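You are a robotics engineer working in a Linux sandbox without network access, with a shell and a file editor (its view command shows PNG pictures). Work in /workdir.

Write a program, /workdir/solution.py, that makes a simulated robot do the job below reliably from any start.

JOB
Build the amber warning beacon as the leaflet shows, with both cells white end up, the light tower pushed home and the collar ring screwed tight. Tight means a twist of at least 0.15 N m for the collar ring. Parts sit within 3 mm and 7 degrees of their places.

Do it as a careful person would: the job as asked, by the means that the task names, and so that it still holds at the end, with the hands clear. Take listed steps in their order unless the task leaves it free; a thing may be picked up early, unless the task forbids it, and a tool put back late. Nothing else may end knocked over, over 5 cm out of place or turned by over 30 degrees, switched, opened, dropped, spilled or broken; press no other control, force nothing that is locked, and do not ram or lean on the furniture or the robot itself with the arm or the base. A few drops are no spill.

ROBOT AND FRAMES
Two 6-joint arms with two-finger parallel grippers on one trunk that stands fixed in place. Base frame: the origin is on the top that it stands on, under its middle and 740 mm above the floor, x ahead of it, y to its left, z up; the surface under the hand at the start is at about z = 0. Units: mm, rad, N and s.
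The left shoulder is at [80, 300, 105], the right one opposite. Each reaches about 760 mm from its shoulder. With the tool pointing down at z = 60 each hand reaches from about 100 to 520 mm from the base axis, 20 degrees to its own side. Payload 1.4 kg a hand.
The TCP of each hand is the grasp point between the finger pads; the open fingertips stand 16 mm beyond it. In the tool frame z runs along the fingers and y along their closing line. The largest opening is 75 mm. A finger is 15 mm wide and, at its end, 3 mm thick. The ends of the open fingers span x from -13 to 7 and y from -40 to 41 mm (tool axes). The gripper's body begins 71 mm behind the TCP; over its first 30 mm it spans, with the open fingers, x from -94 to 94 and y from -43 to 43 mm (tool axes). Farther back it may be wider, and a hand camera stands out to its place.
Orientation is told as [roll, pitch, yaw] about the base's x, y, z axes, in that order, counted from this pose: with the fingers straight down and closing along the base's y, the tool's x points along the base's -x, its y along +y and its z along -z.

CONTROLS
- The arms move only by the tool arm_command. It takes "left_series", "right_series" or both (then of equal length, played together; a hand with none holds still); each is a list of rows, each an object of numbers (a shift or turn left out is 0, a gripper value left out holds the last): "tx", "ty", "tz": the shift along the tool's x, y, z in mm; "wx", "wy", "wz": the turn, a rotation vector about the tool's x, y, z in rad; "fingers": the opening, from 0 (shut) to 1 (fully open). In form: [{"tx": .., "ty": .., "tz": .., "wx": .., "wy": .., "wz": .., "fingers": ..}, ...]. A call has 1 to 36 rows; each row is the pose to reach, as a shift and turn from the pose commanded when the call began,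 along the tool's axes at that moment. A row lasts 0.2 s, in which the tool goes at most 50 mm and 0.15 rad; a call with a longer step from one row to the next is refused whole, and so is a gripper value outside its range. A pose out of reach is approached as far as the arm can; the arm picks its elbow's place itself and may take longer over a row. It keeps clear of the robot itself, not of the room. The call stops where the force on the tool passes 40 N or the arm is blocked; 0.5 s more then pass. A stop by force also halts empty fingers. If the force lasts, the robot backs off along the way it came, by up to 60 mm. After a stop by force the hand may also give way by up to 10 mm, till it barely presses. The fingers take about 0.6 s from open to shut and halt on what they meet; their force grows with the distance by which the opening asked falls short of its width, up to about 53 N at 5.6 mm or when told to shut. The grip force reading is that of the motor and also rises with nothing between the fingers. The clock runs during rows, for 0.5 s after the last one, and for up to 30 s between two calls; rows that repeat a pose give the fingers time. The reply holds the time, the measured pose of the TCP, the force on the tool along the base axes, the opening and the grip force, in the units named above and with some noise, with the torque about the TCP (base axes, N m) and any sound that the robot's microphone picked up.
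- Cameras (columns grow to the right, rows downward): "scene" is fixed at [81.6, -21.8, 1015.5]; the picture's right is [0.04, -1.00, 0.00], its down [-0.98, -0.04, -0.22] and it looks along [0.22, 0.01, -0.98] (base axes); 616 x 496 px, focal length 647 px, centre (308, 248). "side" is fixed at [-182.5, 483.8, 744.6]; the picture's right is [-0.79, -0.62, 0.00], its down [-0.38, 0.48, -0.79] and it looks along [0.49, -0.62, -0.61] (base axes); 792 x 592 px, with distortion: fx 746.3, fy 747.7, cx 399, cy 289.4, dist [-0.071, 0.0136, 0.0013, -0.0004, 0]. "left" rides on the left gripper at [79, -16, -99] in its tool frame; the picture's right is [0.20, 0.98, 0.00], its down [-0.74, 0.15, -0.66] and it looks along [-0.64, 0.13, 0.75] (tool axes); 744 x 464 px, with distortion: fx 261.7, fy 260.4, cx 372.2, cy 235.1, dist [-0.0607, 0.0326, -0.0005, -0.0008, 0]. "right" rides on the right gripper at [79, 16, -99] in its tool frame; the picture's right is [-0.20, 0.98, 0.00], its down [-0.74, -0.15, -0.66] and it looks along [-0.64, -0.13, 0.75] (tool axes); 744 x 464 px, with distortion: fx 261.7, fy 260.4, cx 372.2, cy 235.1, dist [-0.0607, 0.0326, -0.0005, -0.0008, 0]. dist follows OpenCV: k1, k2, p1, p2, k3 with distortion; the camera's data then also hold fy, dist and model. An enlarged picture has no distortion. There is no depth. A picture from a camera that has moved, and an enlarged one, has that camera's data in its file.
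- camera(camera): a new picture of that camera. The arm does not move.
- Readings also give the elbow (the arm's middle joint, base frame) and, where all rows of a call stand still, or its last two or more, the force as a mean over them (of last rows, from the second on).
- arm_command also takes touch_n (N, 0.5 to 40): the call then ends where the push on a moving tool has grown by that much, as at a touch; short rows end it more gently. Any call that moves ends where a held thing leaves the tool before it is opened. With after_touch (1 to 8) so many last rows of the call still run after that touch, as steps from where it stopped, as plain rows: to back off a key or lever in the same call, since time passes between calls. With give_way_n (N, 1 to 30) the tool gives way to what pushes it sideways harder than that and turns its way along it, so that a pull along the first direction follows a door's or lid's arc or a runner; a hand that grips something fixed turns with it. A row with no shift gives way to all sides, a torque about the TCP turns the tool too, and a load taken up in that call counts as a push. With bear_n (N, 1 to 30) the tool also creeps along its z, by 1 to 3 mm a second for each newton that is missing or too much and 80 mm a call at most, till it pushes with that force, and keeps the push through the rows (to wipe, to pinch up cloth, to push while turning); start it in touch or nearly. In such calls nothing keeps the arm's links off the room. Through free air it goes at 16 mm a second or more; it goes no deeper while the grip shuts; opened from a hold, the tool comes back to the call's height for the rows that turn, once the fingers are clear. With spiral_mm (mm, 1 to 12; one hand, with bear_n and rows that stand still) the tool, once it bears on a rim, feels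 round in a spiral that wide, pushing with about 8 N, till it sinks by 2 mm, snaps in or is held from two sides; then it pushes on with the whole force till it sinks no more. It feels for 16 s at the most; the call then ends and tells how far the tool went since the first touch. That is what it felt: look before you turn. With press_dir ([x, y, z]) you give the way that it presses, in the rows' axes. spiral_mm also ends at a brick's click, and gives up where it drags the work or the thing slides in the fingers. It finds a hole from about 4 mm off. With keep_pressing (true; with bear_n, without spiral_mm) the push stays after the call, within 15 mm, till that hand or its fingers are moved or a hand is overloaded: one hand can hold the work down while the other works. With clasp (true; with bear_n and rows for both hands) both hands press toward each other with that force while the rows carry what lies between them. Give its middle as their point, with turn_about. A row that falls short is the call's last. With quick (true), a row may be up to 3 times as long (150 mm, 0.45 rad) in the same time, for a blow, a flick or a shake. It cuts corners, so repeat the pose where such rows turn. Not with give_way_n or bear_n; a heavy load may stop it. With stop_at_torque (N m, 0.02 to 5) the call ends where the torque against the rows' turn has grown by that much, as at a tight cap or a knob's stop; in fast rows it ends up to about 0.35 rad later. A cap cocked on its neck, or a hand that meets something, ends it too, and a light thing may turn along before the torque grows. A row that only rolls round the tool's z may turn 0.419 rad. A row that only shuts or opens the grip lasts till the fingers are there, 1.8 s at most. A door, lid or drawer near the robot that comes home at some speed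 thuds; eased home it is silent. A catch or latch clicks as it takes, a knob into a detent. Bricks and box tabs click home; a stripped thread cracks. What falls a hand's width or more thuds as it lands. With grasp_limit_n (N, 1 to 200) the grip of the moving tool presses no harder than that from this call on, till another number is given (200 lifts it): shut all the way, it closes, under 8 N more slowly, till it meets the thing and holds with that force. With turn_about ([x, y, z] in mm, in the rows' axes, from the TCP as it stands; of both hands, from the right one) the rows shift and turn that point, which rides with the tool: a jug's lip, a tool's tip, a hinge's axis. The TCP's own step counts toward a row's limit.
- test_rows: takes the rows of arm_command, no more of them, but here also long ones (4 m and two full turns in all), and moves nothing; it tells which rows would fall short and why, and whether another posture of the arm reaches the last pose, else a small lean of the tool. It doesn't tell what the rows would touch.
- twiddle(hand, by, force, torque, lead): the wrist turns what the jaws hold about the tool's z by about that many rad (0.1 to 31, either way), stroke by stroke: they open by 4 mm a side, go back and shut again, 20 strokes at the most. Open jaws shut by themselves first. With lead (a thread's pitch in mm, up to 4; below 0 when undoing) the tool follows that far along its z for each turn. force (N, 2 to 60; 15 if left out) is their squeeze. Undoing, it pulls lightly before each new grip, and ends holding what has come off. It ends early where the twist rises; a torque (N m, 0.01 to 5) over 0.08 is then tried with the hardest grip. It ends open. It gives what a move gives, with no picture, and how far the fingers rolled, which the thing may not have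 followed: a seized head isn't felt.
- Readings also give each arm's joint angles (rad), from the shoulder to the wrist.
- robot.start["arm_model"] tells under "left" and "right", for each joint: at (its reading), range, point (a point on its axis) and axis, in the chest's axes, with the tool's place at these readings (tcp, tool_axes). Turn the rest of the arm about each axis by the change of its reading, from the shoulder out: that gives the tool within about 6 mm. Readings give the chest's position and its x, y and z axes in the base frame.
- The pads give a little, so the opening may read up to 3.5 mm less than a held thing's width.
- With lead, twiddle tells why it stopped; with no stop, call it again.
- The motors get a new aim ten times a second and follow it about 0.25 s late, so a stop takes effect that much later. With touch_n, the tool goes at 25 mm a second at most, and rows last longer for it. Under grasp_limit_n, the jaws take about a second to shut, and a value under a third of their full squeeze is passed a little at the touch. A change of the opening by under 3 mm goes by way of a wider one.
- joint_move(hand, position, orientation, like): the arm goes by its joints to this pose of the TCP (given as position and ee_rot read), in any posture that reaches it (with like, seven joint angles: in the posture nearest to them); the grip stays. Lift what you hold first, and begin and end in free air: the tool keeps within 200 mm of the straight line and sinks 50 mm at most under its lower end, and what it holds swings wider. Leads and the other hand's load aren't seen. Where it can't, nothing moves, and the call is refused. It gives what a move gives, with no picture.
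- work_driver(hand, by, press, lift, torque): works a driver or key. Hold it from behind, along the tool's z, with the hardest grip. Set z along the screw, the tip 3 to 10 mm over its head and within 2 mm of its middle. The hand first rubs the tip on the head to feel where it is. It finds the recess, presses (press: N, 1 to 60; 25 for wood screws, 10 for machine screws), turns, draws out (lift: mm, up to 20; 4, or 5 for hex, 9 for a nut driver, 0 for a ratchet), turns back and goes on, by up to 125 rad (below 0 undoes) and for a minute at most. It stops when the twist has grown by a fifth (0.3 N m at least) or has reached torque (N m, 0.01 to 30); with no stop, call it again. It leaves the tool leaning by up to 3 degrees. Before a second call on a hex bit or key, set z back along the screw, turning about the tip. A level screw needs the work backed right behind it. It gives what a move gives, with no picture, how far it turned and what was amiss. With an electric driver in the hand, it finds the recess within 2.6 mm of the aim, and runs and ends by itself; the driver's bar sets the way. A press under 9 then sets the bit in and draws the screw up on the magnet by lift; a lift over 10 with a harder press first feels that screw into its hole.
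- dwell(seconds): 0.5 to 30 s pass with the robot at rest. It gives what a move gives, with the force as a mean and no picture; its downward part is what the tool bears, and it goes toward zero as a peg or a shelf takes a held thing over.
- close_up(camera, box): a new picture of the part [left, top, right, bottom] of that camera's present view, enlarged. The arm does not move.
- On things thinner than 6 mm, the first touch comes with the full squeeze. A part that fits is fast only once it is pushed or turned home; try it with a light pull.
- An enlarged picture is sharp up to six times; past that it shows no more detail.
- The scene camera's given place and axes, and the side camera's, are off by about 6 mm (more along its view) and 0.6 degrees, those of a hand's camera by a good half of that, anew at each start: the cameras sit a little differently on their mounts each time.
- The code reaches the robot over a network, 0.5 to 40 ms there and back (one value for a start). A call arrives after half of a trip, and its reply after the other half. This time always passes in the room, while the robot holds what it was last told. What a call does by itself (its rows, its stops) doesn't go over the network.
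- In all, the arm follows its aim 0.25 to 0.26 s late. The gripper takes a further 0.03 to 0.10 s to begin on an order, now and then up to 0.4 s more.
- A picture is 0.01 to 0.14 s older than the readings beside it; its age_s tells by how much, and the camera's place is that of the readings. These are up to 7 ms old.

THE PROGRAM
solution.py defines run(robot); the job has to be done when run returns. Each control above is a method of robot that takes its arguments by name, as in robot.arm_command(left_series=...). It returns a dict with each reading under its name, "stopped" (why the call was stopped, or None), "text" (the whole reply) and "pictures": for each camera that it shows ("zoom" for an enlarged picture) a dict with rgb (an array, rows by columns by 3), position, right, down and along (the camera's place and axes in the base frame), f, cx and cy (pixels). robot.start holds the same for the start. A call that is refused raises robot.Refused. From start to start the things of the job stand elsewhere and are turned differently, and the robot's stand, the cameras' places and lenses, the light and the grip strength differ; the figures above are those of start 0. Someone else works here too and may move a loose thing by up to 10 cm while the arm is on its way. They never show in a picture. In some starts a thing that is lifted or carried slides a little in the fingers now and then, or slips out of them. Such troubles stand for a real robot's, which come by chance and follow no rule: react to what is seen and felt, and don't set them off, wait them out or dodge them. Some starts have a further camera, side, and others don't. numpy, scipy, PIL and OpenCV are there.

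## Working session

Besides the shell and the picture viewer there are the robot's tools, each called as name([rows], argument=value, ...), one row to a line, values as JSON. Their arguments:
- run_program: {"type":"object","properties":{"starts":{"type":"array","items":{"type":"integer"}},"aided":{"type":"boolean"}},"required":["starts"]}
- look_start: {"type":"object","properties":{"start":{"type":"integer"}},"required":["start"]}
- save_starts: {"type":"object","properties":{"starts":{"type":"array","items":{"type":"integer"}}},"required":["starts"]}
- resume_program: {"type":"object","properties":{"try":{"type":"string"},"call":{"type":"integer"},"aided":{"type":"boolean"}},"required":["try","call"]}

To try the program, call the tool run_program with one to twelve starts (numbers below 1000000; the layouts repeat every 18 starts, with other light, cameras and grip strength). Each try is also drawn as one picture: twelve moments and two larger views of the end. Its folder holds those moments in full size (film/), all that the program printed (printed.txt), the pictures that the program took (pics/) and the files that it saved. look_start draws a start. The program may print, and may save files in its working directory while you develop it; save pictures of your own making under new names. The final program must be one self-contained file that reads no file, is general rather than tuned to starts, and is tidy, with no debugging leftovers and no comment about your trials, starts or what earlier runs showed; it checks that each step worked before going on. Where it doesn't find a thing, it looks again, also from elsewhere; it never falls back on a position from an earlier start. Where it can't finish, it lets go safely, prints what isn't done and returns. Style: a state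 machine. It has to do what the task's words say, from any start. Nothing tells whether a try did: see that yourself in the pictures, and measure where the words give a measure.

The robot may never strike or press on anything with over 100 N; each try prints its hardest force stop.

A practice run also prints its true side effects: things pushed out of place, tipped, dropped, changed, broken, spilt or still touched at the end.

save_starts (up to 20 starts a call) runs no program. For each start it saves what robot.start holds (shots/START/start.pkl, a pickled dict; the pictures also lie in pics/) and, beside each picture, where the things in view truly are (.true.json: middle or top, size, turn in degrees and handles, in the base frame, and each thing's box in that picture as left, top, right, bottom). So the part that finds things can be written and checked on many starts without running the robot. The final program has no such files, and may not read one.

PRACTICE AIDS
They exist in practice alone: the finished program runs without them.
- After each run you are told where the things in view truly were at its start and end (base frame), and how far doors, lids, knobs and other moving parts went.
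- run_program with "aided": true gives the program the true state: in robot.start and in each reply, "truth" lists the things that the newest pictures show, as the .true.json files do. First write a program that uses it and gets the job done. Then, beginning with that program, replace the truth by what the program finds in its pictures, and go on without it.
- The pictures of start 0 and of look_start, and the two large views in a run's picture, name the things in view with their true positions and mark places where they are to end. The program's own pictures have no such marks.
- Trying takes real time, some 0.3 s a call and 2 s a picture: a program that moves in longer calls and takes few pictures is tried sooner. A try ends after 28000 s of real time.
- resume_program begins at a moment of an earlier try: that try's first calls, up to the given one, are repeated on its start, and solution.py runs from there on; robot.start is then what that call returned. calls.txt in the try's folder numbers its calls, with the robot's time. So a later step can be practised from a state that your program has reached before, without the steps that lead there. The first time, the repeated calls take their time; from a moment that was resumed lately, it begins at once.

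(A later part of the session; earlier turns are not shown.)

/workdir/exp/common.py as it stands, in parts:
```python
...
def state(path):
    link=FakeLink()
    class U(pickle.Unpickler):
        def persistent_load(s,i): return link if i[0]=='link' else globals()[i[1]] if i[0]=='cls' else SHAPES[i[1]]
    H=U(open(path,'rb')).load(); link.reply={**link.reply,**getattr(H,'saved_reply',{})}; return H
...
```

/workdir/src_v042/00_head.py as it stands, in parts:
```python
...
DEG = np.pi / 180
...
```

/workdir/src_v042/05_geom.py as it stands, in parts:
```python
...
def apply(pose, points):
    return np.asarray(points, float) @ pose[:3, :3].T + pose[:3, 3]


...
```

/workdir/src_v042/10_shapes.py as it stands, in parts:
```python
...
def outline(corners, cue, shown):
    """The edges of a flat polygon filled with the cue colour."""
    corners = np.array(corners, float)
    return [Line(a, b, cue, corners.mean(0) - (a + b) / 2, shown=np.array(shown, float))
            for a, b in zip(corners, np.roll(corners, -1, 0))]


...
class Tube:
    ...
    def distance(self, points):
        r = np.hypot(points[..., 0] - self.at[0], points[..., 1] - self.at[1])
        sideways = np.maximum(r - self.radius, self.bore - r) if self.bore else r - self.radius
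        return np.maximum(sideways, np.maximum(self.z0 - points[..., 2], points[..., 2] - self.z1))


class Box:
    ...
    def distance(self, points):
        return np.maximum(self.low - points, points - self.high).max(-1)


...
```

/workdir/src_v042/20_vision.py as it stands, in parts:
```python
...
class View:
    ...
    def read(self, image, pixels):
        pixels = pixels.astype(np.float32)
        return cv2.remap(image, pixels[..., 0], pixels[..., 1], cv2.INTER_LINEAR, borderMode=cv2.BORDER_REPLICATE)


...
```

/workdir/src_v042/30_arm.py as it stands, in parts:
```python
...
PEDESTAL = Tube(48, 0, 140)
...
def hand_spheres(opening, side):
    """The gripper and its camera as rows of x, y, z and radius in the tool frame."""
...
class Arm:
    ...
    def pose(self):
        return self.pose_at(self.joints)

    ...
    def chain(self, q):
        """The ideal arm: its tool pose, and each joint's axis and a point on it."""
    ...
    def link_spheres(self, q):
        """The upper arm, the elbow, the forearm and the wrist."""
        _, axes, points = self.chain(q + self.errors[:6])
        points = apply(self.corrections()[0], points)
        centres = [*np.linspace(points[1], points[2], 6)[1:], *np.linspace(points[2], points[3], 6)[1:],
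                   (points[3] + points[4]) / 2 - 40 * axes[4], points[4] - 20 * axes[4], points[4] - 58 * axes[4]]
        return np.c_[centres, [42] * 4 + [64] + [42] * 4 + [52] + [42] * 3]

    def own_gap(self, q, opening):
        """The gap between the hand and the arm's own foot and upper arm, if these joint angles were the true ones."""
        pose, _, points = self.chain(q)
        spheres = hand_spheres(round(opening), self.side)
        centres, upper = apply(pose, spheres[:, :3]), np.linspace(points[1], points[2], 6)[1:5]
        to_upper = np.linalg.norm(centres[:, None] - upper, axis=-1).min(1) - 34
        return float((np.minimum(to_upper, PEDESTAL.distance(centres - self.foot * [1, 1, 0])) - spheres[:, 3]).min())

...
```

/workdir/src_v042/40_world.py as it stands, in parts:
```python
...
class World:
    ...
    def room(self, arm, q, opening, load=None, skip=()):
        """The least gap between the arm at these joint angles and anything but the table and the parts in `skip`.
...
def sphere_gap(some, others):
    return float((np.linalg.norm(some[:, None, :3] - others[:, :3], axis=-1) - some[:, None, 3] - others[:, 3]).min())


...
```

View /workdir/pics/m1.png

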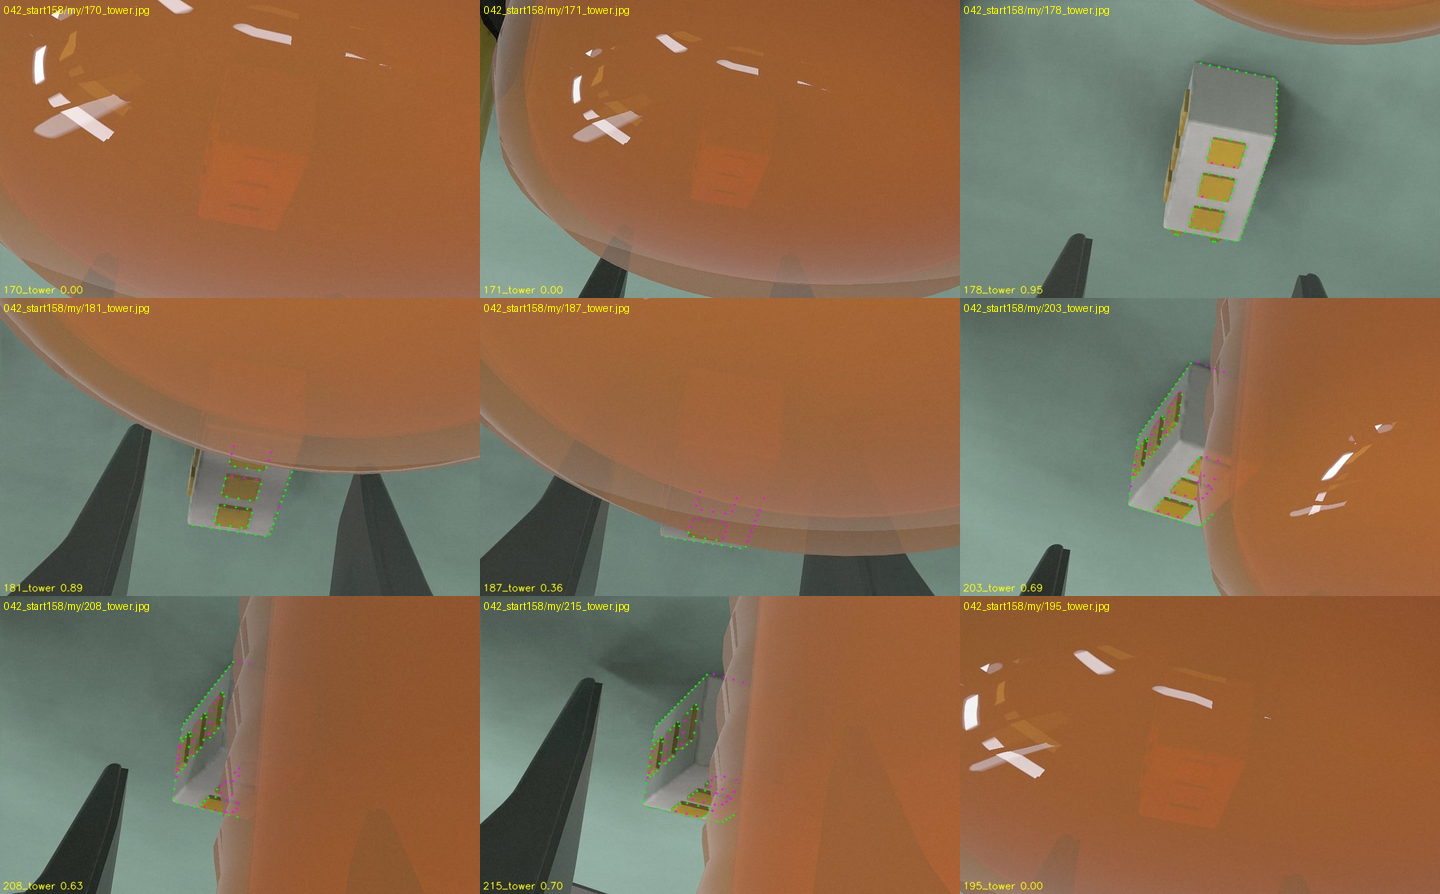

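```bash
cd /workdir && awk -F'[][ ]' '$2>=96 && $2<=125' runs/042_start155/log.txt | grep -v STATE | cut -c1-180; echo ....; awk -F'[][ ]' '$2>=78 && $2<=112' runs/042_start160/log.txt | grep -v STATE | cut -c1-180
```

```text
[96 162s]    arm r 6  F [1.1, 0.2, 1.3] T [0.01, -0.02, -0.01] w 14.3 16.8  
[97 162s] look base q 0.84 n 250 moved [ 0.38  0.11 -0.41] [ 0.1  0.  -0. ] sd [1.5 1.5 1.5] -> [160.6 -29.8  -0.4] yaw 39.8 tilt 0.1
[97 162s] look cell q 0.79 n 46 moved [-0.29  0.95 -0.94] [0.5 0.2 0. ] sd [1.2 2.2 2.5] -> [153.2 -34.9  48.5] yaw 70.1 tilt 0.7
[97 162s]   off cell away -0.11 side -0.11 h 11.29 [-0.2 -0.2  0.2]
[98 164s]    arm r 4  F [0.3, 0.6, 0.7] T [-0.04, 0.01, -0.02] w 14.3 16.7  
[99 164s]    arm r 2  F [-0.9, 0.3, 0.7] T [0.01, 0.01, 0.01] w 19.2 0.1  
[100 165s]    arm r 1 {'grasp_limit_n': 200} F [-0.2, 0.2, -0.1] T [-0.01, 0.0, 0.0] w 19.2 0.0  
[101 166s]    arm r 3  F [0.7, -1.2, -0.3] T [-0.01, -0.05, -0.01] w 19.2 0.0  
[101 166s] == CHECK cell
[101 166s] INSPECT base cell
[102 169s]    arm r 8  F [-0.6, 0.8, 0.4] T [0.0, -0.02, -0.01] w 75.1 0.0  
[103 169s] look base q 0.71 n 262 moved [ 0.26 -0.74  0.26] [-0.   0.1 -0.3] sd [3.1 3.2 1.5] -> [160.5 -30.7   0.3] yaw 39.5 tilt 0.1
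[103 169s] look cell q 0.73 n 61 moved [-0.01  0.34 -0.33] [-0.2  0.3 -0. ] sd [1. 1. 2.] -> [153.4 -36.2  38.4] yaw 69.5 tilt 0.5
[103 169s] == FETCH cell
[103 169s] DIRECT cell
[103 169s] direct => (inf, None) cpu 0.5
[103 169s] STAGED cell
[103 169s] staged => ('right', [1, -35], 'skew 0', 0.0, '[385.  120.    7.5] yaw -157.8 tilt 90.0') cpu 1.5
[103 169s] PICK right cell 
[104 176s]    arm r 19  F [-2.0, -3.5, -1.1] T [0.06, 0.01, 0.02] w 30.5 0.1  
[105 176s] look cell q 0.69 n 56 moved [-1.64  0.78  1.84] [-0.1 -0.2  0.8] sd [1.9 1.8 1.7] -> [418.9  52.5   9.3] yaw 68.0 tilt 89.8
[106 177s]    arm r 1  F [1.4, 2.2, 0.1] T [-0.03, 0.02, -0.01] w 30.5 0.1  
[107 178s]    arm r 1  F [-0.9, 0.7, -0.3] T [-0.01, 0.0, 0.02] w 30.5 0.1  
[108 178s]    arm r 1  F [1.7, 3.4, 0.2] T [-0.02, -0.01, -0.02] w 30.5 0.0  
[109 179s]    arm r 2  F [0.6, 2.7, -0.4] T [-0.01, 0.02, -0.01] w 30.5 0.1  
[110 179s] look cell q 0.31 n 26 moved [-0.44  1.54  1.06] [-0.1 -0.2 -0.1] sd [1.6 1.6 1.5] -> [419.7  53.    8.6] yaw 67.6 tilt 89.8
[111 179s] look cell q 0.29 n 24 moved [-0.68  1.67  1.2 ] [-0.1 -0.1 -0.2] sd [5.3 5.2 1.8] -> [419.5  53.2   8.8] yaw 67.6 tilt 89.8
[111 179s] !! SETBACK fetch the cell is not where it was expected | must_see:1797 < surround:1840 < pick:1848 < g:2455
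[111 179s] == RECOVER cell
[112 181s]    arm r 2  F [-2.5, -2.4, -1.1] T [0.04, -0.02, 0.01] w 30.5 0.0  
[112 181s] == MEASURE cell
[112 181s] INSPECT cell
[113 185s]    arm r 18  F [0.5, 0.9, 0.3] T [-0.01, 0.01, 0.02] w 75.1 0.1  
[114 185s] look cell q 0.08 n 10 moved [-5.18  5.81  0.01] [-0. -0. -0.] sd [12.2 12.5  1.6] -> [427.3  52.3   0. ] yaw 67.8 tilt 0.0
[114 185s] look cell q 0.64 n 53 moved [ 0.08  0.47 -0.42] [-0.  -0.  -0.5] sd [12.2 12.5  1.6] -> [420.3  52.    7.1] yaw 67.3 tilt 90.0
[114 185s] == FETCH cell
[114 185s] DIRECT cell
[114 185s] direct => (inf, None) cpu 0.5
[114 185s] STAGED cell
[114 185s] staged => ('right', [1, -24], 'skew 0', 0.0, '[205.   90.    7.5] yaw 142.3 tilt 90.0') cpu 1.5
[114 185s] PICK right cell 
[115 191s]    arm r 11  F [0.3, 1.0, 0.6] T [0.0, 0.02, 0.0] w 30.5 0.0  
[116 191s] look cell q 0.69 n 57 moved [-1.65  1.23  1.02] [-0.1 -0.1  0.7] sd [1.8 1.7 1.6] -> [418.4  53.    8.5] yaw 68.0 tilt 89.9
[117 192s]    arm r 1  F [-3.3, -3.4, -1.7] T [0.02, 0.01, 0.03] w 30.5 0.1  
[118 193s]    arm r 2  F [2.5, 3.0, 1.1] T [-0.02, -0.01, -0.01] w 30.5 0.2  
[119 193s] look cell q 0.29 n 24 moved [0.64 0.24 0.98] [-0.  -0.  -0.1] sd [1.6 1.6 1.5] -> [420.5  52.3   8.5] yaw 67.5 tilt 90.0
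[120 193s] look cell q 0.49 n 40 moved [-1.44  1.42  1.9 ] [0.  0.1 0.7] sd [5.3 5.2 1.8] -> [418.4  53.5   9.4] yaw 68.3 tilt 90.1
[121 194s]    arm r 1  F [-2.2, -3.0, -2.0] T [0.03, -0.01, -0.03] w 30.5 0.1  
[122 195s]    arm r 1  F [1.4, 0.4, -0.6] T [-0.03, -0.02, 0.03] w 30.5 0.0  
[123 195s] look cell q 0.51 n 41 moved [-0.85  0.45  0.72] [0.  0.1 0.3] sd [1.5 1.5 1.5] -> [419.   52.7   8.3] yaw 68.1 tilt 90.1
[124 196s]    arm r 2  F [0.7, 1.0, -0.1] T [-0.02, 0.01, 0.0] w 19.4 0.0  
[125 197s]    arm r 1 {'grasp_limit_n': 20} F [3.1, 3.0, -0.2] T [-0.05, 0.05, 0.0] w 14.3 16.7  
....
[78 161s]    arm l 1 {'grasp_limit_n': 20} F [-0.9, 1.1, -0.8] T [-0.01, -0.01, -0.06] w 14.3 16.0  
[79 163s]    arm l 4  F [0.9, -0.9, -0.2] T [0.01, 0.0, 0.01] w 14.3 16.0  
[80 163s] look cell q 0.91 n 58 moved [-0.17 -1.58 -0.47] [-0.3  0.   0.2] sd [0.7 2.5 2.5] -> [332.3  72.3  33. ] yaw 172.6 tilt 90.1
[80 163s] PUT_DOWN left 
[81 166s]    arm l 9  F [-1.0, 1.3, -0.7] T [0.0, -0.02, 0.03] w 14.3 15.9  
[82 166s] look cell q 0.94 n 60 moved [-0.03 -1.21 -0.66] [-0.5  0.1  0. ] sd [0.7 2.5 2.5] -> [204.3 -48.4  33.2] yaw 172.2 tilt 90.8
[83 168s]    arm l 2  F [0.6, -1.0, -0.4] T [0.04, -0.03, 0.0] w 14.3 16.0  
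[84 169s]    arm l 3  F [0.0, 0.6, 2.4] T [0.0, 0.0, 0.01] w 14.3 15.7  
[85 170s]    arm l 2  F [-0.7, -0.7, 0.6] T [0.05, -0.01, 0.03] w 26.5 0.0  
[86 170s]    arm l 1 {'grasp_limit_n': 200} F [0.0, 0.3, 0.3] T [0.03, 0.02, 0.02] w 26.5 0.1  
[87 172s]    arm l 3  F [0.1, 0.2, -0.2] T [0.0, 0.03, 0.0] w 26.5 0.0  
[88 172s] look cell q 0.88 n 105 moved [-1.7  -0.96  1.06] [-0.3  0.  -0.5] sd [6.7 5.7 3.3] -> [203.3 -46.    8.6] yaw 171.5 tilt 90.3
[88 172s] == FETCH cell
[88 172s] DIRECT cell
[88 172s] direct => (np.float64(1.62), ('left', [0, -35], 'skew 0', 3, False)) cpu 0.9
[88 172s] PICK left cell 
[89 176s]    arm l 10  F [-1.7, -0.7, 0.8] T [-0.04, 0.01, 0.02] w 31.3 0.1  
[90 176s] look cell q 0.80 n 94 moved [ 0.59 -0.1  -0.37] [ 0.  -0.  -0.1] sd [1.7 1.9 1.9] -> [205.2 -45.4   7.2] yaw 171.5 tilt 90.0
[91 177s]    arm l 1  F [-1.8, 0.4, -0.5] T [-0.03, -0.02, -0.01] w 31.3 0.0  
[92 178s]    arm l 3  F [0.1, 1.6, 1.3] T [0.02, -0.04, -0.01] w 31.3 0.0  
[93 178s] look cell q 0.73 n 33 moved [0.44 3.9  0.43] [-0.1  0.   0.2] sd [1.5 1.7 1.6] -> [205.1 -41.4   8. ] yaw 171.8 tilt 90.1
[94 179s]    arm l 2  F [1.1, 0.4, -0.3] T [-0.01, 0.01, 0.01] w 31.3 0.0  
[95 180s]    arm l 1  F [0.3, -1.1, -0.1] T [-0.01, -0.01, 0.02] w 31.3 0.1  
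[96 181s]    arm l 1  F [1.2, -1.5, 0.8] T [0.02, -0.02, 0.01] w 31.3 0.1  
[97 181s] look cell q 0.55 n 18 moved [0.13 0.47 0.4 ] [-0.4  0.1 -0.1] sd [1.5 1.7 1.5] -> [204.8 -44.8   7.9] yaw 171.5 tilt 90.4
[97 181s] !! SETBACK fetch the fingers are not round the cell | surround:1844 < pick:1848 < g:2455 < carry_out:2273
[97 181s] == RECOVER cell
[98 182s]    arm l 3  F [1.5, -1.2, -0.3] T [-0.01, -0.01, 0.0] w 31.3 0.1  
[98 182s] == FETCH cell
[98 182s] DIRECT cell
[98 182s] direct => (np.float64(2.85), ('left', [0, -35], 'skew 0', 3, False)) cpu 0.9
[98 182s] PICK left cell 
[99 184s]    arm l 2  F [-0.1, 1.8, -0.7] T [-0.02, -0.04, 0.01] w 31.3 0.0  
[100 184s] look cell q 0.79 n 92 moved [-1.27 -0.11  0.33] [ 0.4 -0.1 -0.1] sd [1.5 1.7 1.5] -> [203.5 -45.4   7.9] yaw 171.4 tilt 89.6
[101 185s]    arm l 1  F [1.7, -1.0, -0.5] T [-0.08, -0.01, -0.04] w 31.3 0.1  
[102 186s]    arm l 3  F [0.3, -0.2, 0.0] T [0.03, 0.0, -0.03] w 31.3 0.0  
[103 186s] look cell q 0.59 n 40 moved [-0.54  0.87  0.24] [-0.3  0.  -0.2] sd [1.4 1.6 1.5] -> [204.1 -44.5   7.8] yaw 171.2 tilt 90.3
[104 188s]    arm l 3  F [-0.2, 0.0, 0.9] T [0.04, -0.01, 0.02] w 31.3 0.2  
[105 188s]    arm l 1  F [-1.2, -0.2, 1.0] T [0.0, 0.02, -0.04] w 31.3 0.0  
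[106 188s] look cell q 0.68 n 25 moved [0.72 1.2  0.11] [-0.2  0.   0. ] sd [1.4 1.6 1.5] -> [205.4 -44.2   7.6] yaw 171.4 tilt 90.2
[107 190s]    arm l 2  F [-0.1, 0.2, 0.3] T [0.01, 0.0, 0.0] w 19.4 0.1  
[108 191s]    arm l 1 {'grasp_limit_n': 20} F [-1.1, 0.1, 0.4] T [-0.02, 0.02, 0.01] w 14.3 16.0  
[109 192s]    arm l 4  F [-0.7, 1.3, 0.3] T [0.04, 0.04, -0.06] w 14.3 16.2  
[110 192s] look cell q 0.75 n 52 moved [-0.3  -1.2  -0.12] [ 0.4 -0.1  0.1] sd [0.7 2.5 2.5] -> [200.8 -44.6  28.6] yaw 171.7 tilt 89.3
[110 192s] == FIT cell
[110 192s] INSERT left cell 3
[111 200s]    arm l 34  F [-1.8, 1.3, -0.5] T [0.03, 0.06, 0.04] w 14.3 16.1  
[111 200s] ALIGN left cell 26 1.5
[112 200s] look base q 0.66 n 118 moved [ 4.88 -1.77 -0.45] [0.7 0.6 1. ] sd [4.5 3.  2.5] -> [ 255.5 -108.4   -0.5] yaw 78.4 tilt 0.9
[112 200s] look cell q 1.00 n 68 moved [-4.16  0.59 -1.41] [-0.2 -0.6 -0.7] sd [1.8 1.9 2.5] -> [249.2 -96.9  64.1] yaw -43.6 tilt 1.2
[112 200s]   off cell away 2.23 side -4.88 h 27.31 [-0.7 -1.1 -1.3]
```

```bash
cd /workdir && d=runs/042_start155/my; e=runs/042_start160/my; python mont.py pics/m1.png 3 560 $d/105_cell.jpg $d/110_cell.jpg $d/120_cell.jpg $d/114_cell.jpg $e/090_cell.jpg $e/093_cell.jpg $e/097_cell.jpg $e/103_cell.jpg $e/106_cell.jpg; cat src/20_vision.py
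```

```text
# ---------------------------------------------------------------- pictures and fitting

RAY_STEPS = np.r_[np.arange(0.6, 6, 0.6), np.arange(6, 36, 1.2), np.arange(36, 108, 3.0), np.arange(108, 220, 6.0)]
TURN_STEP = 12 * DEG
CUE_WEIGHTS = np.array(list(CUES.values()), np.float32)


def camera_pose(picture):
    axes = np.array([picture["right"], picture["down"], picture["along"]], float).T
    return frame(picture["position"], orthonormal(axes))


class View:
    """A picture with the pose of its camera and the things, as (shape, pose), that may hide others in it."""

    def __init__(self, picture, pose=None, screens=()):
        self.rgb = picture["rgb"].astype(np.float32)
        self.logs = np.log(cv2.GaussianBlur(self.rgb, (0, 0), 1.0) + 12)
        self.size = np.array(self.rgb.shape[1::-1])
        self.pose = camera_pose(picture) if pose is None else pose
        self.focal = np.array([picture["f"], picture.get("fy", picture["f"])], float)
        self.centre = np.array([picture["cx"], picture["cy"]], float) - 0.5
        self.dist = np.array(picture.get("dist", np.zeros(5)), float)
        self.screens = list(screens)

    @property
    def eye(self):
        return self.pose[:3, 3]

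    def project(self, points):
        local = apply(inverse(self.pose), points)
        flat = np.clip(local[..., :2] / np.maximum(local[..., 2:], 1e-3), -3, 3)
        square = (flat ** 2).sum(-1, keepdims=True)
        return flat * (1 + self.dist[0] * square + self.dist[1] * square ** 2) * self.focal + self.centre

    def on_plane(self, pixels, z):
        seen = flat = (np.asarray(pixels, float) - self.centre) / self.focal
        for _ in range(6):
            square = (flat ** 2).sum(-1, keepdims=True)
            flat = seen / (1 + self.dist[0] * square + self.dist[1] * square ** 2)
        rays = np.concatenate([flat, np.ones_like(flat[..., :1])], -1) @ self.pose[:3, :3].T
        return self.eye + rays * (z - self.eye[2]) / np.minimum(rays[..., 2:], -1e-3)

    def scale(self, point):
        """Pixels per mm at a point."""
        return self.focal[0] / max(apply(inverse(self.pose), point)[2], 1.0)

    def holds(self, pixels, margin=3):
        return ((pixels > margin) & (pixels < self.size - 1 - margin)).all(-1)

    def hidden(self, points, screens):
        rays = points[:, None] + RAY_STEPS[:, None] * unit(self.eye - points)[:, None]
        covered = np.zeros(len(points), bool)
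        for shape, pose in screens:
            covered |= (shape.distance(apply(inverse(pose), rays)) < -0.12).any(1)
        return covered

    def read(self, image, pixels):
        pixels = pixels.astype(np.float32)
        return cv2.remap(image, pixels[..., 0], pixels[..., 1], cv2.INTER_LINEAR, borderMode=cv2.BORDER_REPLICATE)


class Trace:
    """The points of a shape's edges that a view shows, with their places and normals in the picture."""

    def __init__(self, view, shape, pose, chosen=None):
        points, tangents, sides, keep = shape.sample(apply(inverse(pose), view.eye))
        points = apply(pose, points)
        if chosen is None:
            chosen = np.flatnonzero(keep)
            chosen = chosen[~view.hidden(points[chosen], [(shape, pose)] + view.screens)]
        self.chosen, self.points, self.cues = chosen, points[chosen], shape.cues[chosen]
        self.pixels = view.project(self.points)
        ahead = unit(view.project(self.points + 0.1 * tangents[chosen] @ pose[:3, :3].T) - self.pixels)
        inward = view.project(self.points + 0.1 * unit(sides[chosen]) @ pose[:3, :3].T) - self.pixels
        normals = ahead[:, ::-1] * [1, -1]
        self.normals = normals * np.sign((normals * inward).sum(1))[:, None]


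def find_edges(view, trace, reach):
    """For each traced point: how far along its normal the picture's edge lies, and how strong that edge is."""
    half = int(np.ceil(reach)) + 4
    offsets = np.arange(-half, half + 1)
    along = trace.normals[:, ::-1] * [1, -1]
    pixels = trace.pixels[:, None] + offsets[:, None] * trace.normals[:, None]
    colours = np.mean([view.read(view.rgb, pixels + k * along[:, None]) for k in (-2, -1, 0, 1, 2)], 0)
    signal = (np.log(colours + 12) * CUE_WEIGHTS[trace.cues][:, None]).sum(-1)
    rise = 3 * ndimage.gaussian_filter1d(signal, 1.2, axis=1, order=1, mode="nearest")
    peaks = (rise >= np.roll(rise, 1, 1)) & (rise >= np.roll(rise, -1, 1)) & (np.abs(offsets) <= half - 4)
    merit = np.where(peaks, np.tanh(rise / 0.4), -1) * np.exp(-(offsets / reach) ** 2)
    best, rows = merit.argmax(1).clip(4, 2 * half - 4), np.arange(len(merit))
    window = colours[rows[:, None], best[:, None] + np.arange(-4, 5)]
    step = window[:, 6] - window[:, 2]
    slopes = np.maximum((np.diff(window, axis=1) * step[:, None]).sum(-1), 0) ** 2
    slopes *= [0.2, 0.8, 1, 1, 1, 1, 0.8, 0.2]
    fine = (slopes * np.arange(-3.5, 4)).sum(1) / np.maximum(slopes.sum(1), 1e-6)
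    strength = np.where(merit[rows, best] > 0, rise[rows, best], 0) * view.holds(trace.pixels)
    return offsets[best] + fine, strength


class Fit:
    """A fitted pose, the share of edge points that were met, and the pose's information matrix."""

    def __init__(self, pose, quality=0.0, count=0, information=None):
        self.pose, self.quality, self.count = pose, quality, count
        self.information = np.zeros((6, 6)) if information is None else information


def fit(view, shape, pose, spread, reach=2.0):
    """Draws a shape's edges onto those of the picture. `spread` tells how well the pose is known: six
    deviations (shift and turn, base axes) or their covariance; `reach` is the first search range in mm."""
    spread = np.asarray(spread, float)
    prior = np.diag(1 / spread ** 2) if spread.ndim == 1 else np.linalg.inv(spread)
    if not shape.period:
        prior[3:, 3:] += 1e6 * np.outer(pose[:3, 2], pose[:3, 2])
    scale, start, chosen = view.scale(pose[:3, 3]), pose, None
    ranges = np.geomspace(max(reach * scale, 2.5), max(0.3 * scale, 2.0), 7)
    for turn, span in enumerate(ranges):
        trace = Trace(view, shape, pose, None if turn in (0, 3) else chosen)
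        chosen = trace.chosen
        if len(chosen) < 8:
            return Fit(start)
        gaps, strength = find_edges(view, trace, span)
        arms = trace.points - pose[:3, 3]
        moves = [np.broadcast_to(axis, arms.shape) for axis in np.eye(3)] + [np.cross(axis, arms) for axis in np.eye(3)]
        jacobian = np.stack([((view.project(trace.points + 1e-3 * move) - trace.pixels) * trace.normals).sum(1) / 1e-3
                             for move in moves], 1)
        trust = np.clip((strength - 0.05) / 0.25, 0, 1)
        twist, drift = np.zeros(6), twist_to(start, pose)
        for width in np.geomspace(span, max(span / 4, 0.9), 5):
            weights = trust / (1 + ((gaps - jacobian @ twist) / width) ** 2) ** 2 / (2 * width) ** 2
            information = (jacobian.T * weights) @ jacobian
            twist = np.linalg.solve(information + prior, (jacobian.T * weights) @ gaps - prior @ drift)
        pose = nudged(pose, twist)
    met = (np.abs(gaps - jacobian @ twist) < max(0.22 * scale, 1.2)) & (strength > 0.12)
    shown = view.holds(trace.pixels)
    return Fit(pose, met.sum() / max(shown.sum(), 0.5 * len(shown), 24), int(met.sum()), information)


def search(view, shape, pose, radius, grain=1.5):
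    """Slides a shape over the picture, by up to `radius` mm on the level; gives the best few (score, pose)."""
    trace = Trace(view, shape, pose)
    if len(trace.chosen) < 8:
        return [(-1.0, pose)]
    centre = trace.points.mean(0)
    scale = view.scale(centre)
    gap = max(grain * scale * 0.8, 1.0)
    steps = np.arange(-np.ceil(radius / grain), np.ceil(radius / grain) + 1) * grain
    shifts = np.array([(x, y, 0) for x in steps for y in steps if np.hypot(x, y) <= radius + 1e-6])
    slides = view.project(centre + shifts) - view.project(centre)
    some = slice(None, None, max(1, len(trace.chosen) // 110))
    pixels, normals = trace.pixels[some] + slides[:, None], gap * trace.normals[some]
    contrast = view.read(view.logs, pixels + normals) - view.read(view.logs, pixels - normals)
    scores = (np.tanh((contrast * CUE_WEIGHTS[trace.cues[some]]).sum(-1) / 0.5) * view.holds(pixels)).mean(1)
    peaks = []
    while len(peaks) < 3 and scores.max() > -1:
        best = shifts[scores.argmax()]
        peaks.append((float(scores.max()), shifted(pose, best)))
        scores[np.linalg.norm(shifts - best, axis=1) < 2.1 * grain] = -1
    return peaks


def find(view, shape, pose, doubt):
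    """Searches for a shape as far from `pose` as the covariance `doubt` allows, and fits it."""
    radius = 3 * np.sqrt(max(doubt[0, 0], doubt[1, 1]))
    period = 2 * np.pi if tilt_of(pose) > 1 else shape.period
    counts = np.minimum([2, 2, 3] * np.sqrt(np.diag(doubt)[3:]), [0.5, 0.5, period / 2]) // TURN_STEP
    rolls, pitches, yaws = (np.arange(-count, count + 1) * TURN_STEP for count in counts)
    turns = {*itertools.product(rolls, pitches, [0.0]), *itertools.product([0.0], [0.0], yaws)}
    guesses = [nudged(pose, np.r_[0, 0, 0, turn]) for turn in sorted(turns)]
    found = [peak for guess in guesses for peak in search(view, shape, guess, radius, np.clip(radius / 10, 0.8, 2.5))]
    guesses = [guess for _, guess in sorted(found, key=first, reverse=True)[:1 + int(min(radius / 4, 4))]] + [pose]
    guesses = [fit(view, shape, guess, doubt, np.clip(radius / 5, 1.5, 3)).pose for guess in guesses]
    return max((fit(view, shape, guess, doubt, 1.0) for guess in guesses), key=lambda result: result.quality)
```

View /workdir/pics/m1.png

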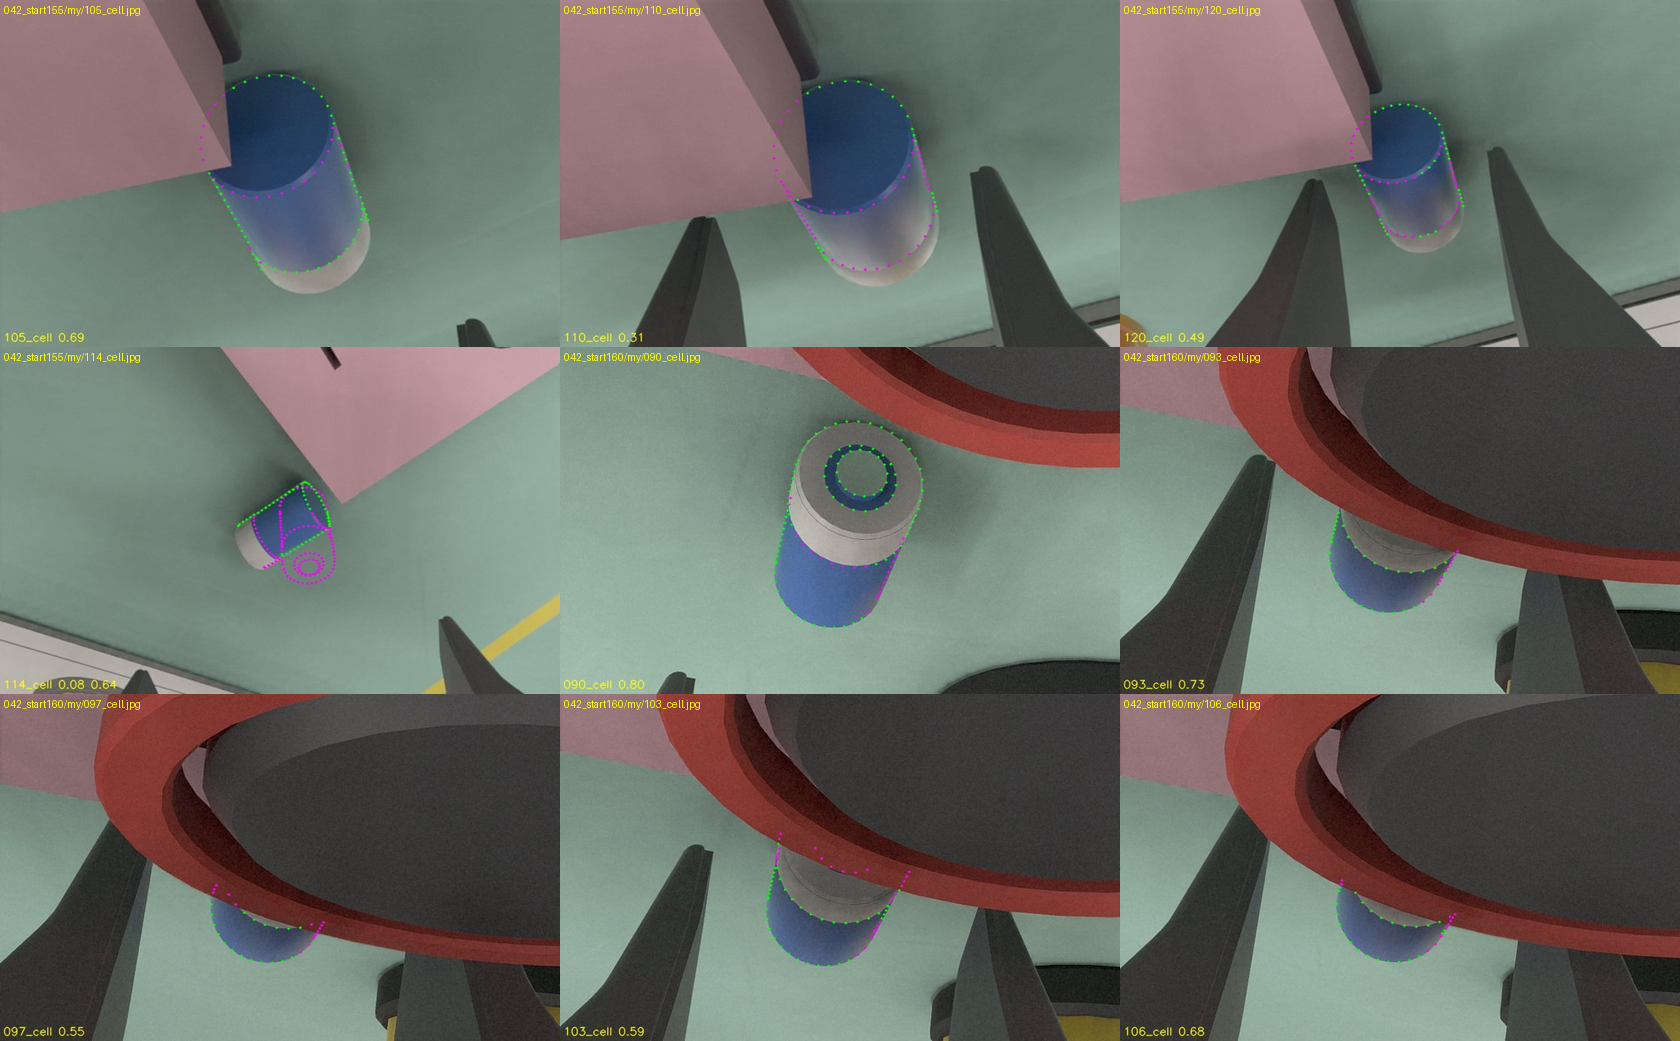

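```bash
cd /workdir && cat src/10_shapes.py && cat exp/common.py && cat exp/sub.py
```

```text
# ---------------------------------------------------------------- shapes

# What tells the two sides of an edge apart: weights on the logarithms of red, green and blue.
CUES = {
    "dark": (-0.5, -0.5, -0.5),
    "faint": (-1.5, -1.5, -1.5),
    "light": (0.5, 0.5, 0.5),
    "white": (3.0, -2.0, 0.5),
    "yellow": (0.5, 0.5, -1.0),
    "blue": (-1.0, 0.0, 1.0),
    "red": (1.5, -1.5, 0.0),
    "amber": (1.5, -0.5, -1.0),
}
SIDES = {"in": (-1, 0), "out": (1, 0), "up": (0, 1), "down": (0, -1)}
CELL = 4.0
GRID = np.stack(np.meshgrid(np.arange(-60, 720, CELL), np.arange(-800, 700, CELL), [0.0], indexing="ij"), -1)[:, :, 0]


class Rim:
    """A level circle. Its cue colour lies to `side`; `arc` may keep only the half near to or far from the eye, and
    `steep` may keep it only for an eye that is, or is not, nearly overhead."""

    def __init__(self, radius, z, cue, side="in", arc=None, at=(0, 0), steep=None):
        self.radius, self.centre, self.cue, self.side, self.arc = radius, np.array([*at, z], float), cue, side, arc
        self.steep = steep
        self.count = int(np.clip(2 * np.pi * radius / 1.4, 16, 90))

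    def sample(self, eye):
        angles = (np.arange(self.count) + 0.5) * 2 * np.pi / self.count
        radial = np.stack([np.cos(angles), np.sin(angles), 0 * angles], 1)
        points = self.centre + self.radius * radial
        facing = (unit((eye - points) * [1, 1, 0]) * radial).sum(1)
        keep = {None: np.ones(self.count, bool), "near": facing > 0.12, "far": facing < 0.0}[self.arc]
        keep &= self.steep in (None, unit(eye - self.centre)[2] > 0.93)
        outward, upward = SIDES[self.side]
        return points, np.cross(UP, radial), outward * radial + upward * UP, keep


class Flank:
    """The two outlines of an upright cylinder or cone, from (radius, z) `low` to `high`."""

    def __init__(self, low, high, cue, at=(0, 0)):
        self.low, self.high, self.cue, self.at = low, high, cue, np.array([*at, 0], float)
        self.count = int(np.clip(abs(high[1] - low[1]) / 1.4, 2, 24))

    def sample(self, eye):
        (r0, z0), (r1, z1) = self.low, self.high
        slope = (r1 - r0) / (z1 - z0)
        away = eye - self.at
        cosine = (r0 + slope * (away[2] - z0)) / max(np.hypot(*away[:2]), 1e-6)
        angles = np.arctan2(away[1], away[0]) + np.repeat([-1, 1], self.count) * np.arccos(np.clip(cosine, -1, 1))
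        radial = np.stack([np.cos(angles), np.sin(angles), 0 * angles], 1)
        heights = np.tile((np.arange(self.count) + 0.5) / self.count, 2)[:, None] * (z1 - z0)
        points = self.at + (r0 + slope * heights) * radial + (z0 + heights) * UP
        return points, unit(UP + slope * radial), -radial, np.full(len(points), abs(cosine) < 0.95)


class Line:
    """A straight edge with its cue colour toward `side`; it counts only where the eye sees the face `shown`
    and does not see the face `hidden` (both are outward normals)."""

    def __init__(self, start, end, cue, side, shown=None, hidden=None):
        self.start, self.end, self.side = np.array(start, float), np.array(end, float), np.array(side, float)
        self.cue, self.shown, self.hidden = cue, shown, hidden
        self.count = int(np.clip(norm(self.end - self.start) / 1.4, 2, 24))

    def sample(self, eye):
        along = self.end - self.start
        points = self.start + (np.arange(self.count)[:, None] + 0.5) / self.count * along
        sight = unit(eye - self.start - along / 2)
        keep = ((self.shown is None or sight @ self.shown > 0.15)
                and (self.hidden is None or sight @ self.hidden < 0.02))
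        ones = np.ones((self.count, 1))
        return points, ones * unit(along), ones * self.side, np.full(self.count, keep)


def outline(corners, cue, shown):
    """The edges of a flat polygon filled with the cue colour."""
    corners = np.array(corners, float)
    return [Line(a, b, cue, corners.mean(0) - (a + b) / 2, shown=np.array(shown, float))
            for a, b in zip(corners, np.roll(corners, -1, 0))]


def box_outline(low, high, cue):
    """The edges of a box, each counted where it parts a face that is seen from one that is not."""
    bounds, axes, edges = np.array([low, high], float), np.eye(3), []
    for face, other in itertools.permutations(range(3), 2):
        along = 3 - face - other
        for i, j in itertools.product((0, 1), repeat=2):
            ends = np.zeros((2, 3))
            ends[:, face], ends[:, other], ends[:, along] = bounds[i, face], bounds[j, other], bounds[:, along]
            shown, hidden = (2 * i - 1) * axes[face], (2 * j - 1) * axes[other]
            edges.append(Line(*ends, cue, -hidden, shown, hidden))
    return edges


class Tube:
    """An upright solid of revolution with straight walls."""

    def __init__(self, radius, z0, z1, bore=0.0, at=(0, 0)):
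        self.radius, self.z0, self.z1, self.bore, self.at = radius, z0, z1, bore, at

    def distance(self, points):
        r = np.hypot(points[..., 0] - self.at[0], points[..., 1] - self.at[1])
        sideways = np.maximum(r - self.radius, self.bore - r) if self.bore else r - self.radius
        return np.maximum(sideways, np.maximum(self.z0 - points[..., 2], points[..., 2] - self.z1))


class Box:
    def __init__(self, low, high):
        self.low, self.high = np.array(low, float), np.array(high, float)

    def distance(self, points):
        return np.maximum(self.low - points, points - self.high).max(-1)


class Relief:
    """What stands on the marked cells of the table's grid: up to `height`, leaning away from the free cells."""

    def __init__(self, marked, height, lean=0.0):
        self.gaps = CELL * (ndimage.distance_transform_edt(~marked) - ndimage.distance_transform_edt(marked))
        self.height, self.lean = height, lean

    def distance(self, points):
        gaps, z = self.gaps[cells_at(points)], points[..., 2]
        return np.maximum(gaps * np.cos(self.lean) + z * np.sin(self.lean), z - self.height)


def cells_at(points):
    index = np.rint((points[..., :2] - GRID[0, 0, :2]) / CELL).astype(int)
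    return tuple(np.moveaxis(np.clip(index, 0, np.array(GRID.shape[:2]) - 1), -1, 0))


class Moved:
    """An edge or a solid of one thing, at the pose that this has on another."""

    def __init__(self, item, pose):
        self.item, self.pose, self.cue = item, pose, getattr(item, "cue", None)

    def distance(self, points):
        return self.item.distance(apply(inverse(self.pose), points))

    def sample(self, eye):
        points, tangents, sides, keep = self.item.sample(apply(inverse(self.pose), eye))
        return apply(self.pose, points), tangents @ self.pose[:3, :3].T, sides @ self.pose[:3, :3].T, keep


class Shape:
    """The edges by which a thing is recognised, the solids that it fills, and the turn about its z after which
    it looks the same again (0 for a round thing)."""

    def __init__(self, edges, solids, period=0.0):
        self.edges, self.solids, self.period = edges, solids, period
        if edges:
            samples = [edge.sample(np.array([300.0, 0, 300]))[0] for edge in edges]
            self.cues = np.concatenate([[list(CUES).index(edge.cue)] * len(points) for edge, points in zip(edges, samples)])
            self.cloud = np.vstack(samples)[::3]

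    def distance(self, points):
        return np.min([solid.distance(points) for solid in self.solids], 0)

    def sample(self, eye):
        return [np.concatenate(column) for column in zip(*(edge.sample(eye) for edge in self.edges))]


import sys,os,glob,pickle,json,time
from PIL import Image
for f in sorted(glob.glob('/workdir/src/[0-8]*.py')): exec(compile(open(f).read(),f,'exec'))
np.set_printoptions(precision=2,suppress=True,linewidth=200)
def load(run):
    R=pickle.load(open(f'{run}/rec.pkl','rb'))
    for r in R: r['pic']=dict(r['cam'],rgb=np.array(Image.open(f"{run}/{r['file']}").convert('RGB')))
    return R
def draw(view,items,gamma=0.7,text=None):
    im=(255*(view.rgb/255)**gamma).astype(np.uint8).copy()
    for shape,pose in items:
        t=Trace(view,shape,pose)
        if not len(t.chosen): continue
        sc=view.scale(pose[:3,3]); g,s=find_edges(view,t,max(.3*sc,2))
        for p,gg,ss in zip(t.pixels,g,s):
            ok=abs(gg)<max(.22*sc,1.2) and ss>.12
            cv2.circle(im,tuple(int(round(v*16)) for v in p),18,(0,255,0) if ok else (255,0,255),-1,cv2.LINE_AA,4)
    if text: cv2.putText(im,text,(4,im.shape[0]-8),0,.5,(255,255,0),1,cv2.LINE_AA)
    return im
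def sheet(ims,out,cols=2,w=None):
    if w: ims=[cv2.resize(i,(w,int(i.shape[0]*w/i.shape[1])),interpolation=cv2.INTER_AREA) for i in ims]
    H=max(i.shape[0] for i in ims);W=max(i.shape[1] for i in ims); M=np.zeros((H*((len(ims)+cols-1)//cols),W*cols,3),np.uint8)
    for k,i in enumerate(ims): M[k//cols*H:k//cols*H+i.shape[0],k%cols*W:k%cols*W+i.shape[1]]=i
    Image.fromarray(M).save(out)
class FakeLink:
    def __init__(s,start=0): s.reply=pickle.load(open(f'/workdir/shots/{start}/start.pkl','rb'))
def state(path):
    link=FakeLink()
    class U(pickle.Unpickler):
        def persistent_load(s,i): return link if i[0]=='link' else globals()[i[1]] if i[0]=='cls' else SHAPES[i[1]]
    H=U(open(path,'rb')).load(); link.reply={**link.reply,**getattr(H,'saved_reply',{})}; return H
def ps(p): return '%s yaw %.1f tilt %.1f'%(p[:3,3].round(1),yaw_of(p)/DEG,tilt_of(p)/DEG)
def get(H,kind): return next(p for p in H.world.parts if p.kind==kind)
def recs(run):
    R=pickle.load(open(f'/workdir/runs/{run}/rec.pkl','rb')); J={}
    files=sorted(glob.glob(f'/workdir/runs/{run}/pics/*_zoom.json'),key=lambda f:int(os.path.basename(f).split('_')[0])); ds=[json.load(open(f)) for f in files]; i=0
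    for r in R:
        for j in range(i,len(ds)):
            if abs(ds[j]['f']-r['focal'][0])<.06 and abs(ds[j]['cx']-.5-r['centre'][0])<.06 and abs(ds[j]['cy']-.5-r['centre'][1])<.06: r['file']=files[j][:-5]+'.png'; r['data']=ds[j]; i=j+1; break
    return [r for r in R if 'file' in r]
def view_of(r,skip=()):
    v=View(dict(r['data'],rgb=np.array(Image.open(r['file']).convert('RGB'))),r['camera']); v.screens=[(Shape([],[Fingers(r['opening'],1.2)]),r['tool'])]; return v
def sub(f,a,b,n=1):
    f='/workdir/'+f; s=open(f).read(); assert s.count(a)>=1,(f,a); assert n==0 or s.count(a)==1,('many',f,a); open(f,'w').write(s.replace(a,b))
```

```bash
cd /workdir && cat > exp/a23.py <<'EOF'
exec(open('/workdir/exp/common.py').read())
for run,k,side in (('042_start152',143,0),('042_start163',196,1),('042_start163',197,1)):
    J=state(f'/workdir/runs/{run}/state_{k}.pkl'); W=J.world; arm=W.arms[side]; other=W.arms[1-side]
    q=arm.joints; pose,axes,pts=arm.chain(q); sp=hand_spheres(round(arm.opening),arm.side); c=apply(pose,sp[:,:3])
    print(run,k,'q',q/DEG,'tcp read',pose[:3,3],'true',arm.pose[:3,3],'own_gap',arm.own_gap(q,arm.opening),arm.own_gap(q+arm.errors[:6],arm.opening),'room',W.room(arm,q,arm.opening))
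    for name,a in (('own',arm),('other',other)):
        d=PEDESTAL.distance(c-a.foot*[1,1,0])-sp[:,3]; print('  ',name,'pedestal',d.min().round(1),'by',sp[d.argmin()],c[d.argmin()])
    d=W.fixtures[0].shape.distance(c)-sp[:,3]; print('   pole',d.min().round(1),sp[d.argmin()],c[d.argmin()])
    e=arm.errors.copy(); arm.errors[:]=0; L=arm.link_spheres(q); arm.errors[:]=e
    d=W.fixtures[0].shape.distance(L[:,:3])-L[:,3]; print('   pole links',d.min().round(1),L[d.argmin()])
    e=other.errors.copy(); other.errors[:]=0; O=other.outline(other.joints); other.errors[:]=e
    print('   other arm', sphere_gap(np.c_[c,sp[:,3]],O), sphere_gap(L,O), 'other q',other.joints/DEG)
EOF
OMP_NUM_THREADS=1 python exp/a23.py; grep -h "out of reach" runs/0{33,35,36,42}_start*/log.txt | grep -o "(row.*" | sed 's/row [0-9]*//' | sort | uniq -c
```

```text
042_start152 143 q [ 67.91 -28.8  140.4   65.32   0.9  -49.36] tcp read [ 141.2 -195.8   61.1] true [ 136.94 -196.72   56.48] own_gap 34.11422117871433 26.792358905142706 room 20.792358905142706
   own pedestal 34.1 by [  87.   17. -108.   21.] [ 162.22 -285.59  166.06]
   other pedestal 354.5 by [-83. -30. -85.  15.] [ 126.85 -112.07  149.4 ]
   pole 90.7 [-83.  30. -85.  15.] [  73.56 -139.48  146.35]
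   pole links 91.9 [ 137.03 -110.32  231.16   42.  ]
   other arm 363.6399810341434 321.64973313813925 other q [ 29.66 -12.54 109.98  82.61  -0.23  -0.13]
042_start163 196 q [-80.39  32.57  77.96  34.97  15.65  22.55] tcp read [ 117.9 -211.8   78.2] true [ 138.67 -208.04   65.56] own_gap 251.41165917072567 245.4509518510526 room 12.698841765148472
   own pedestal 317.9 by [  87.  -17. -108.   21.] [142.06 -78.09 110.78]
   other pedestal 31.8 by [-70. -15. -54.   0.] [  95.77 -228.6   163.46]
   pole 89.1 [  87.  -17. -108.   21.] [142.06 -78.09 110.78]
   pole links 44.9 [104.01  41.38 315.69  42.  ]
   other arm 28.199700875665542 54.636467399573036 other q [-22.05 -11.85 109.22  82.45  -0.    -0.11]
042_start163 197 q [-80.3   32.97  78.01  34.72  16.    23.36] tcp read [ 118.3 -212.5   75. ] true [ 139.06 -208.66   62.37] own_gap 252.91281997359772 246.99321942401434 room 11.720690775819335
   own pedestal 319.3 by [  87.  -17. -108.   21.] [144.13 -79.13 107.66]
   other pedestal 30.9 by [-77.17 -15.   -62.     0.  ] [  95.33 -229.76  170.91]
   pole 91.4 [  87.  -17. -108.   21.] [144.13 -79.13 107.66]
   pole links 45.0 [104.63  40.   313.89  42.  ]
   other arm 27.39444577609028 54.30728748818643 other q [-22.05 -11.85 109.22  82.45  -0.    -0.11]
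      1 (: joint 4 at its end (1 is at the shoulder); short by 10.0 mm and 0.0 rad)
      2 (: joint 4 at its end (1 is at the shoulder); short by 10.0 mm and 0.017 rad)
      1 (: joint 4 at its end (1 is at the shoulder); short by 12.0 mm and 0.017 rad)
      1 (: joint 4 at its end (1 is at the shoulder); short by 13.0 mm and 0.017 rad)
      1 (: joint 4 at its end (1 is at the shoulder); short by 16.0 mm and 0.052 rad)
      1 (: joint 4 at its end (1 is at the shoulder); short by 17.0 mm and 0.017 rad)
      1 (: joint 4 at its end (1 is at the shoulder); short by 18.0 mm and 0.035 rad)
      1 (: joint 4 at its end (1 is at the shoulder); short by 19.0 mm and 0.035 rad)
      1 (: joint 4 at its end (1 is at the shoulder); short by 20.0 mm and 0.017 rad)
      1 (: joint 4 at its end (1 is at the shoulder); short by 23.0 mm and 0.035 rad)
      1 (: joint 4 at its end (1 is at the shoulder); short by 23.0 mm and 0.052 rad)
      1 (: joint 4 at its end (1 is at the shoulder); short by 25.0 mm and 0.035 rad)
      1 (: joint 4 at its end (1 is at the shoulder); short by 29.0 mm and 0.035 rad)
      1 (: joint 4 at its end (1 is at the shoulder); short by 32.0 mm and 0.087 rad)
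      1 (: joint 4 at its end (1 is at the shoulder); short by 33.0 mm and 0.087 rad)
      1 (: joint 4 at its end (1 is at the shoulder); short by 33.0 mm and 0.105 rad)
      2 (: joint 4 at its end (1 is at the shoulder); short by 35.0 mm and 0.105 rad)
      4 (: joint 4 at its end (1 is at the shoulder); short by 36.0 mm and 0.122 rad)
      3 (: joint 4 at its end (1 is at the shoulder); short by 37.0 mm and 0.122 rad)
      1 (: joint 4 at its end (1 is at the shoulder); short by 39.0 mm and 0.105 rad)
      1 (: joint 4 at its end (1 is at the shoulder); short by 40.0 mm and 0.07 rad)
      1 (: joint 4 at its end (1 is at the shoulder); short by 41.0 mm and 0.07 rad)
      1 (: joint 4 at its end (1 is at the shoulder); short by 43.0 mm and 0.105 rad)
      2 (: joint 4 at its end (1 is at the shoulder); short by 46.0 mm and 0.122 rad)
      2 (: joint 4 at its end (1 is at the shoulder); short by 46.0 mm and 0.14 rad)
      1 (: joint 4 at its end (1 is at the shoulder); short by 47.0 mm and 0.14 rad)
      1 (: joint 4 at its end (1 is at the shoulder); short by 6.0 mm and 0.017 rad)
      1 (: joint 4 at its end (1 is at the shoulder); short by 7.0 mm and 0.017 rad)
      1 (: the arm would meet the robot's body; short by 12.0 mm and 0.0 rad)
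      1 (: the arm would meet the robot's body; short by 12.0 mm and 0.052 rad)
      4 (: the arm would meet the robot's body; short by 3.0 mm and 0.0 rad)
      2 (: the arm would meet the robot's body; short by 3.0 mm and 0.017 rad)
      6 (: the arm would meet the robot's body; short by 4.0 mm and 0.0 rad)
      3 (: the arm would meet the robot's body; short by 4.0 mm and 0.017 rad)
      4 (: the arm would meet the robot's body; short by 5.0 mm and 0.0 rad)
      3 (: the arm would meet the robot's body; short by 5.0 mm and 0.017 rad)
      2 (: the arm would meet the robot's body; short by 6.0 mm and 0.0 rad)
      1 (: the arm would meet the robot's body; short by 6.0 mm and 0.035 rad)
```

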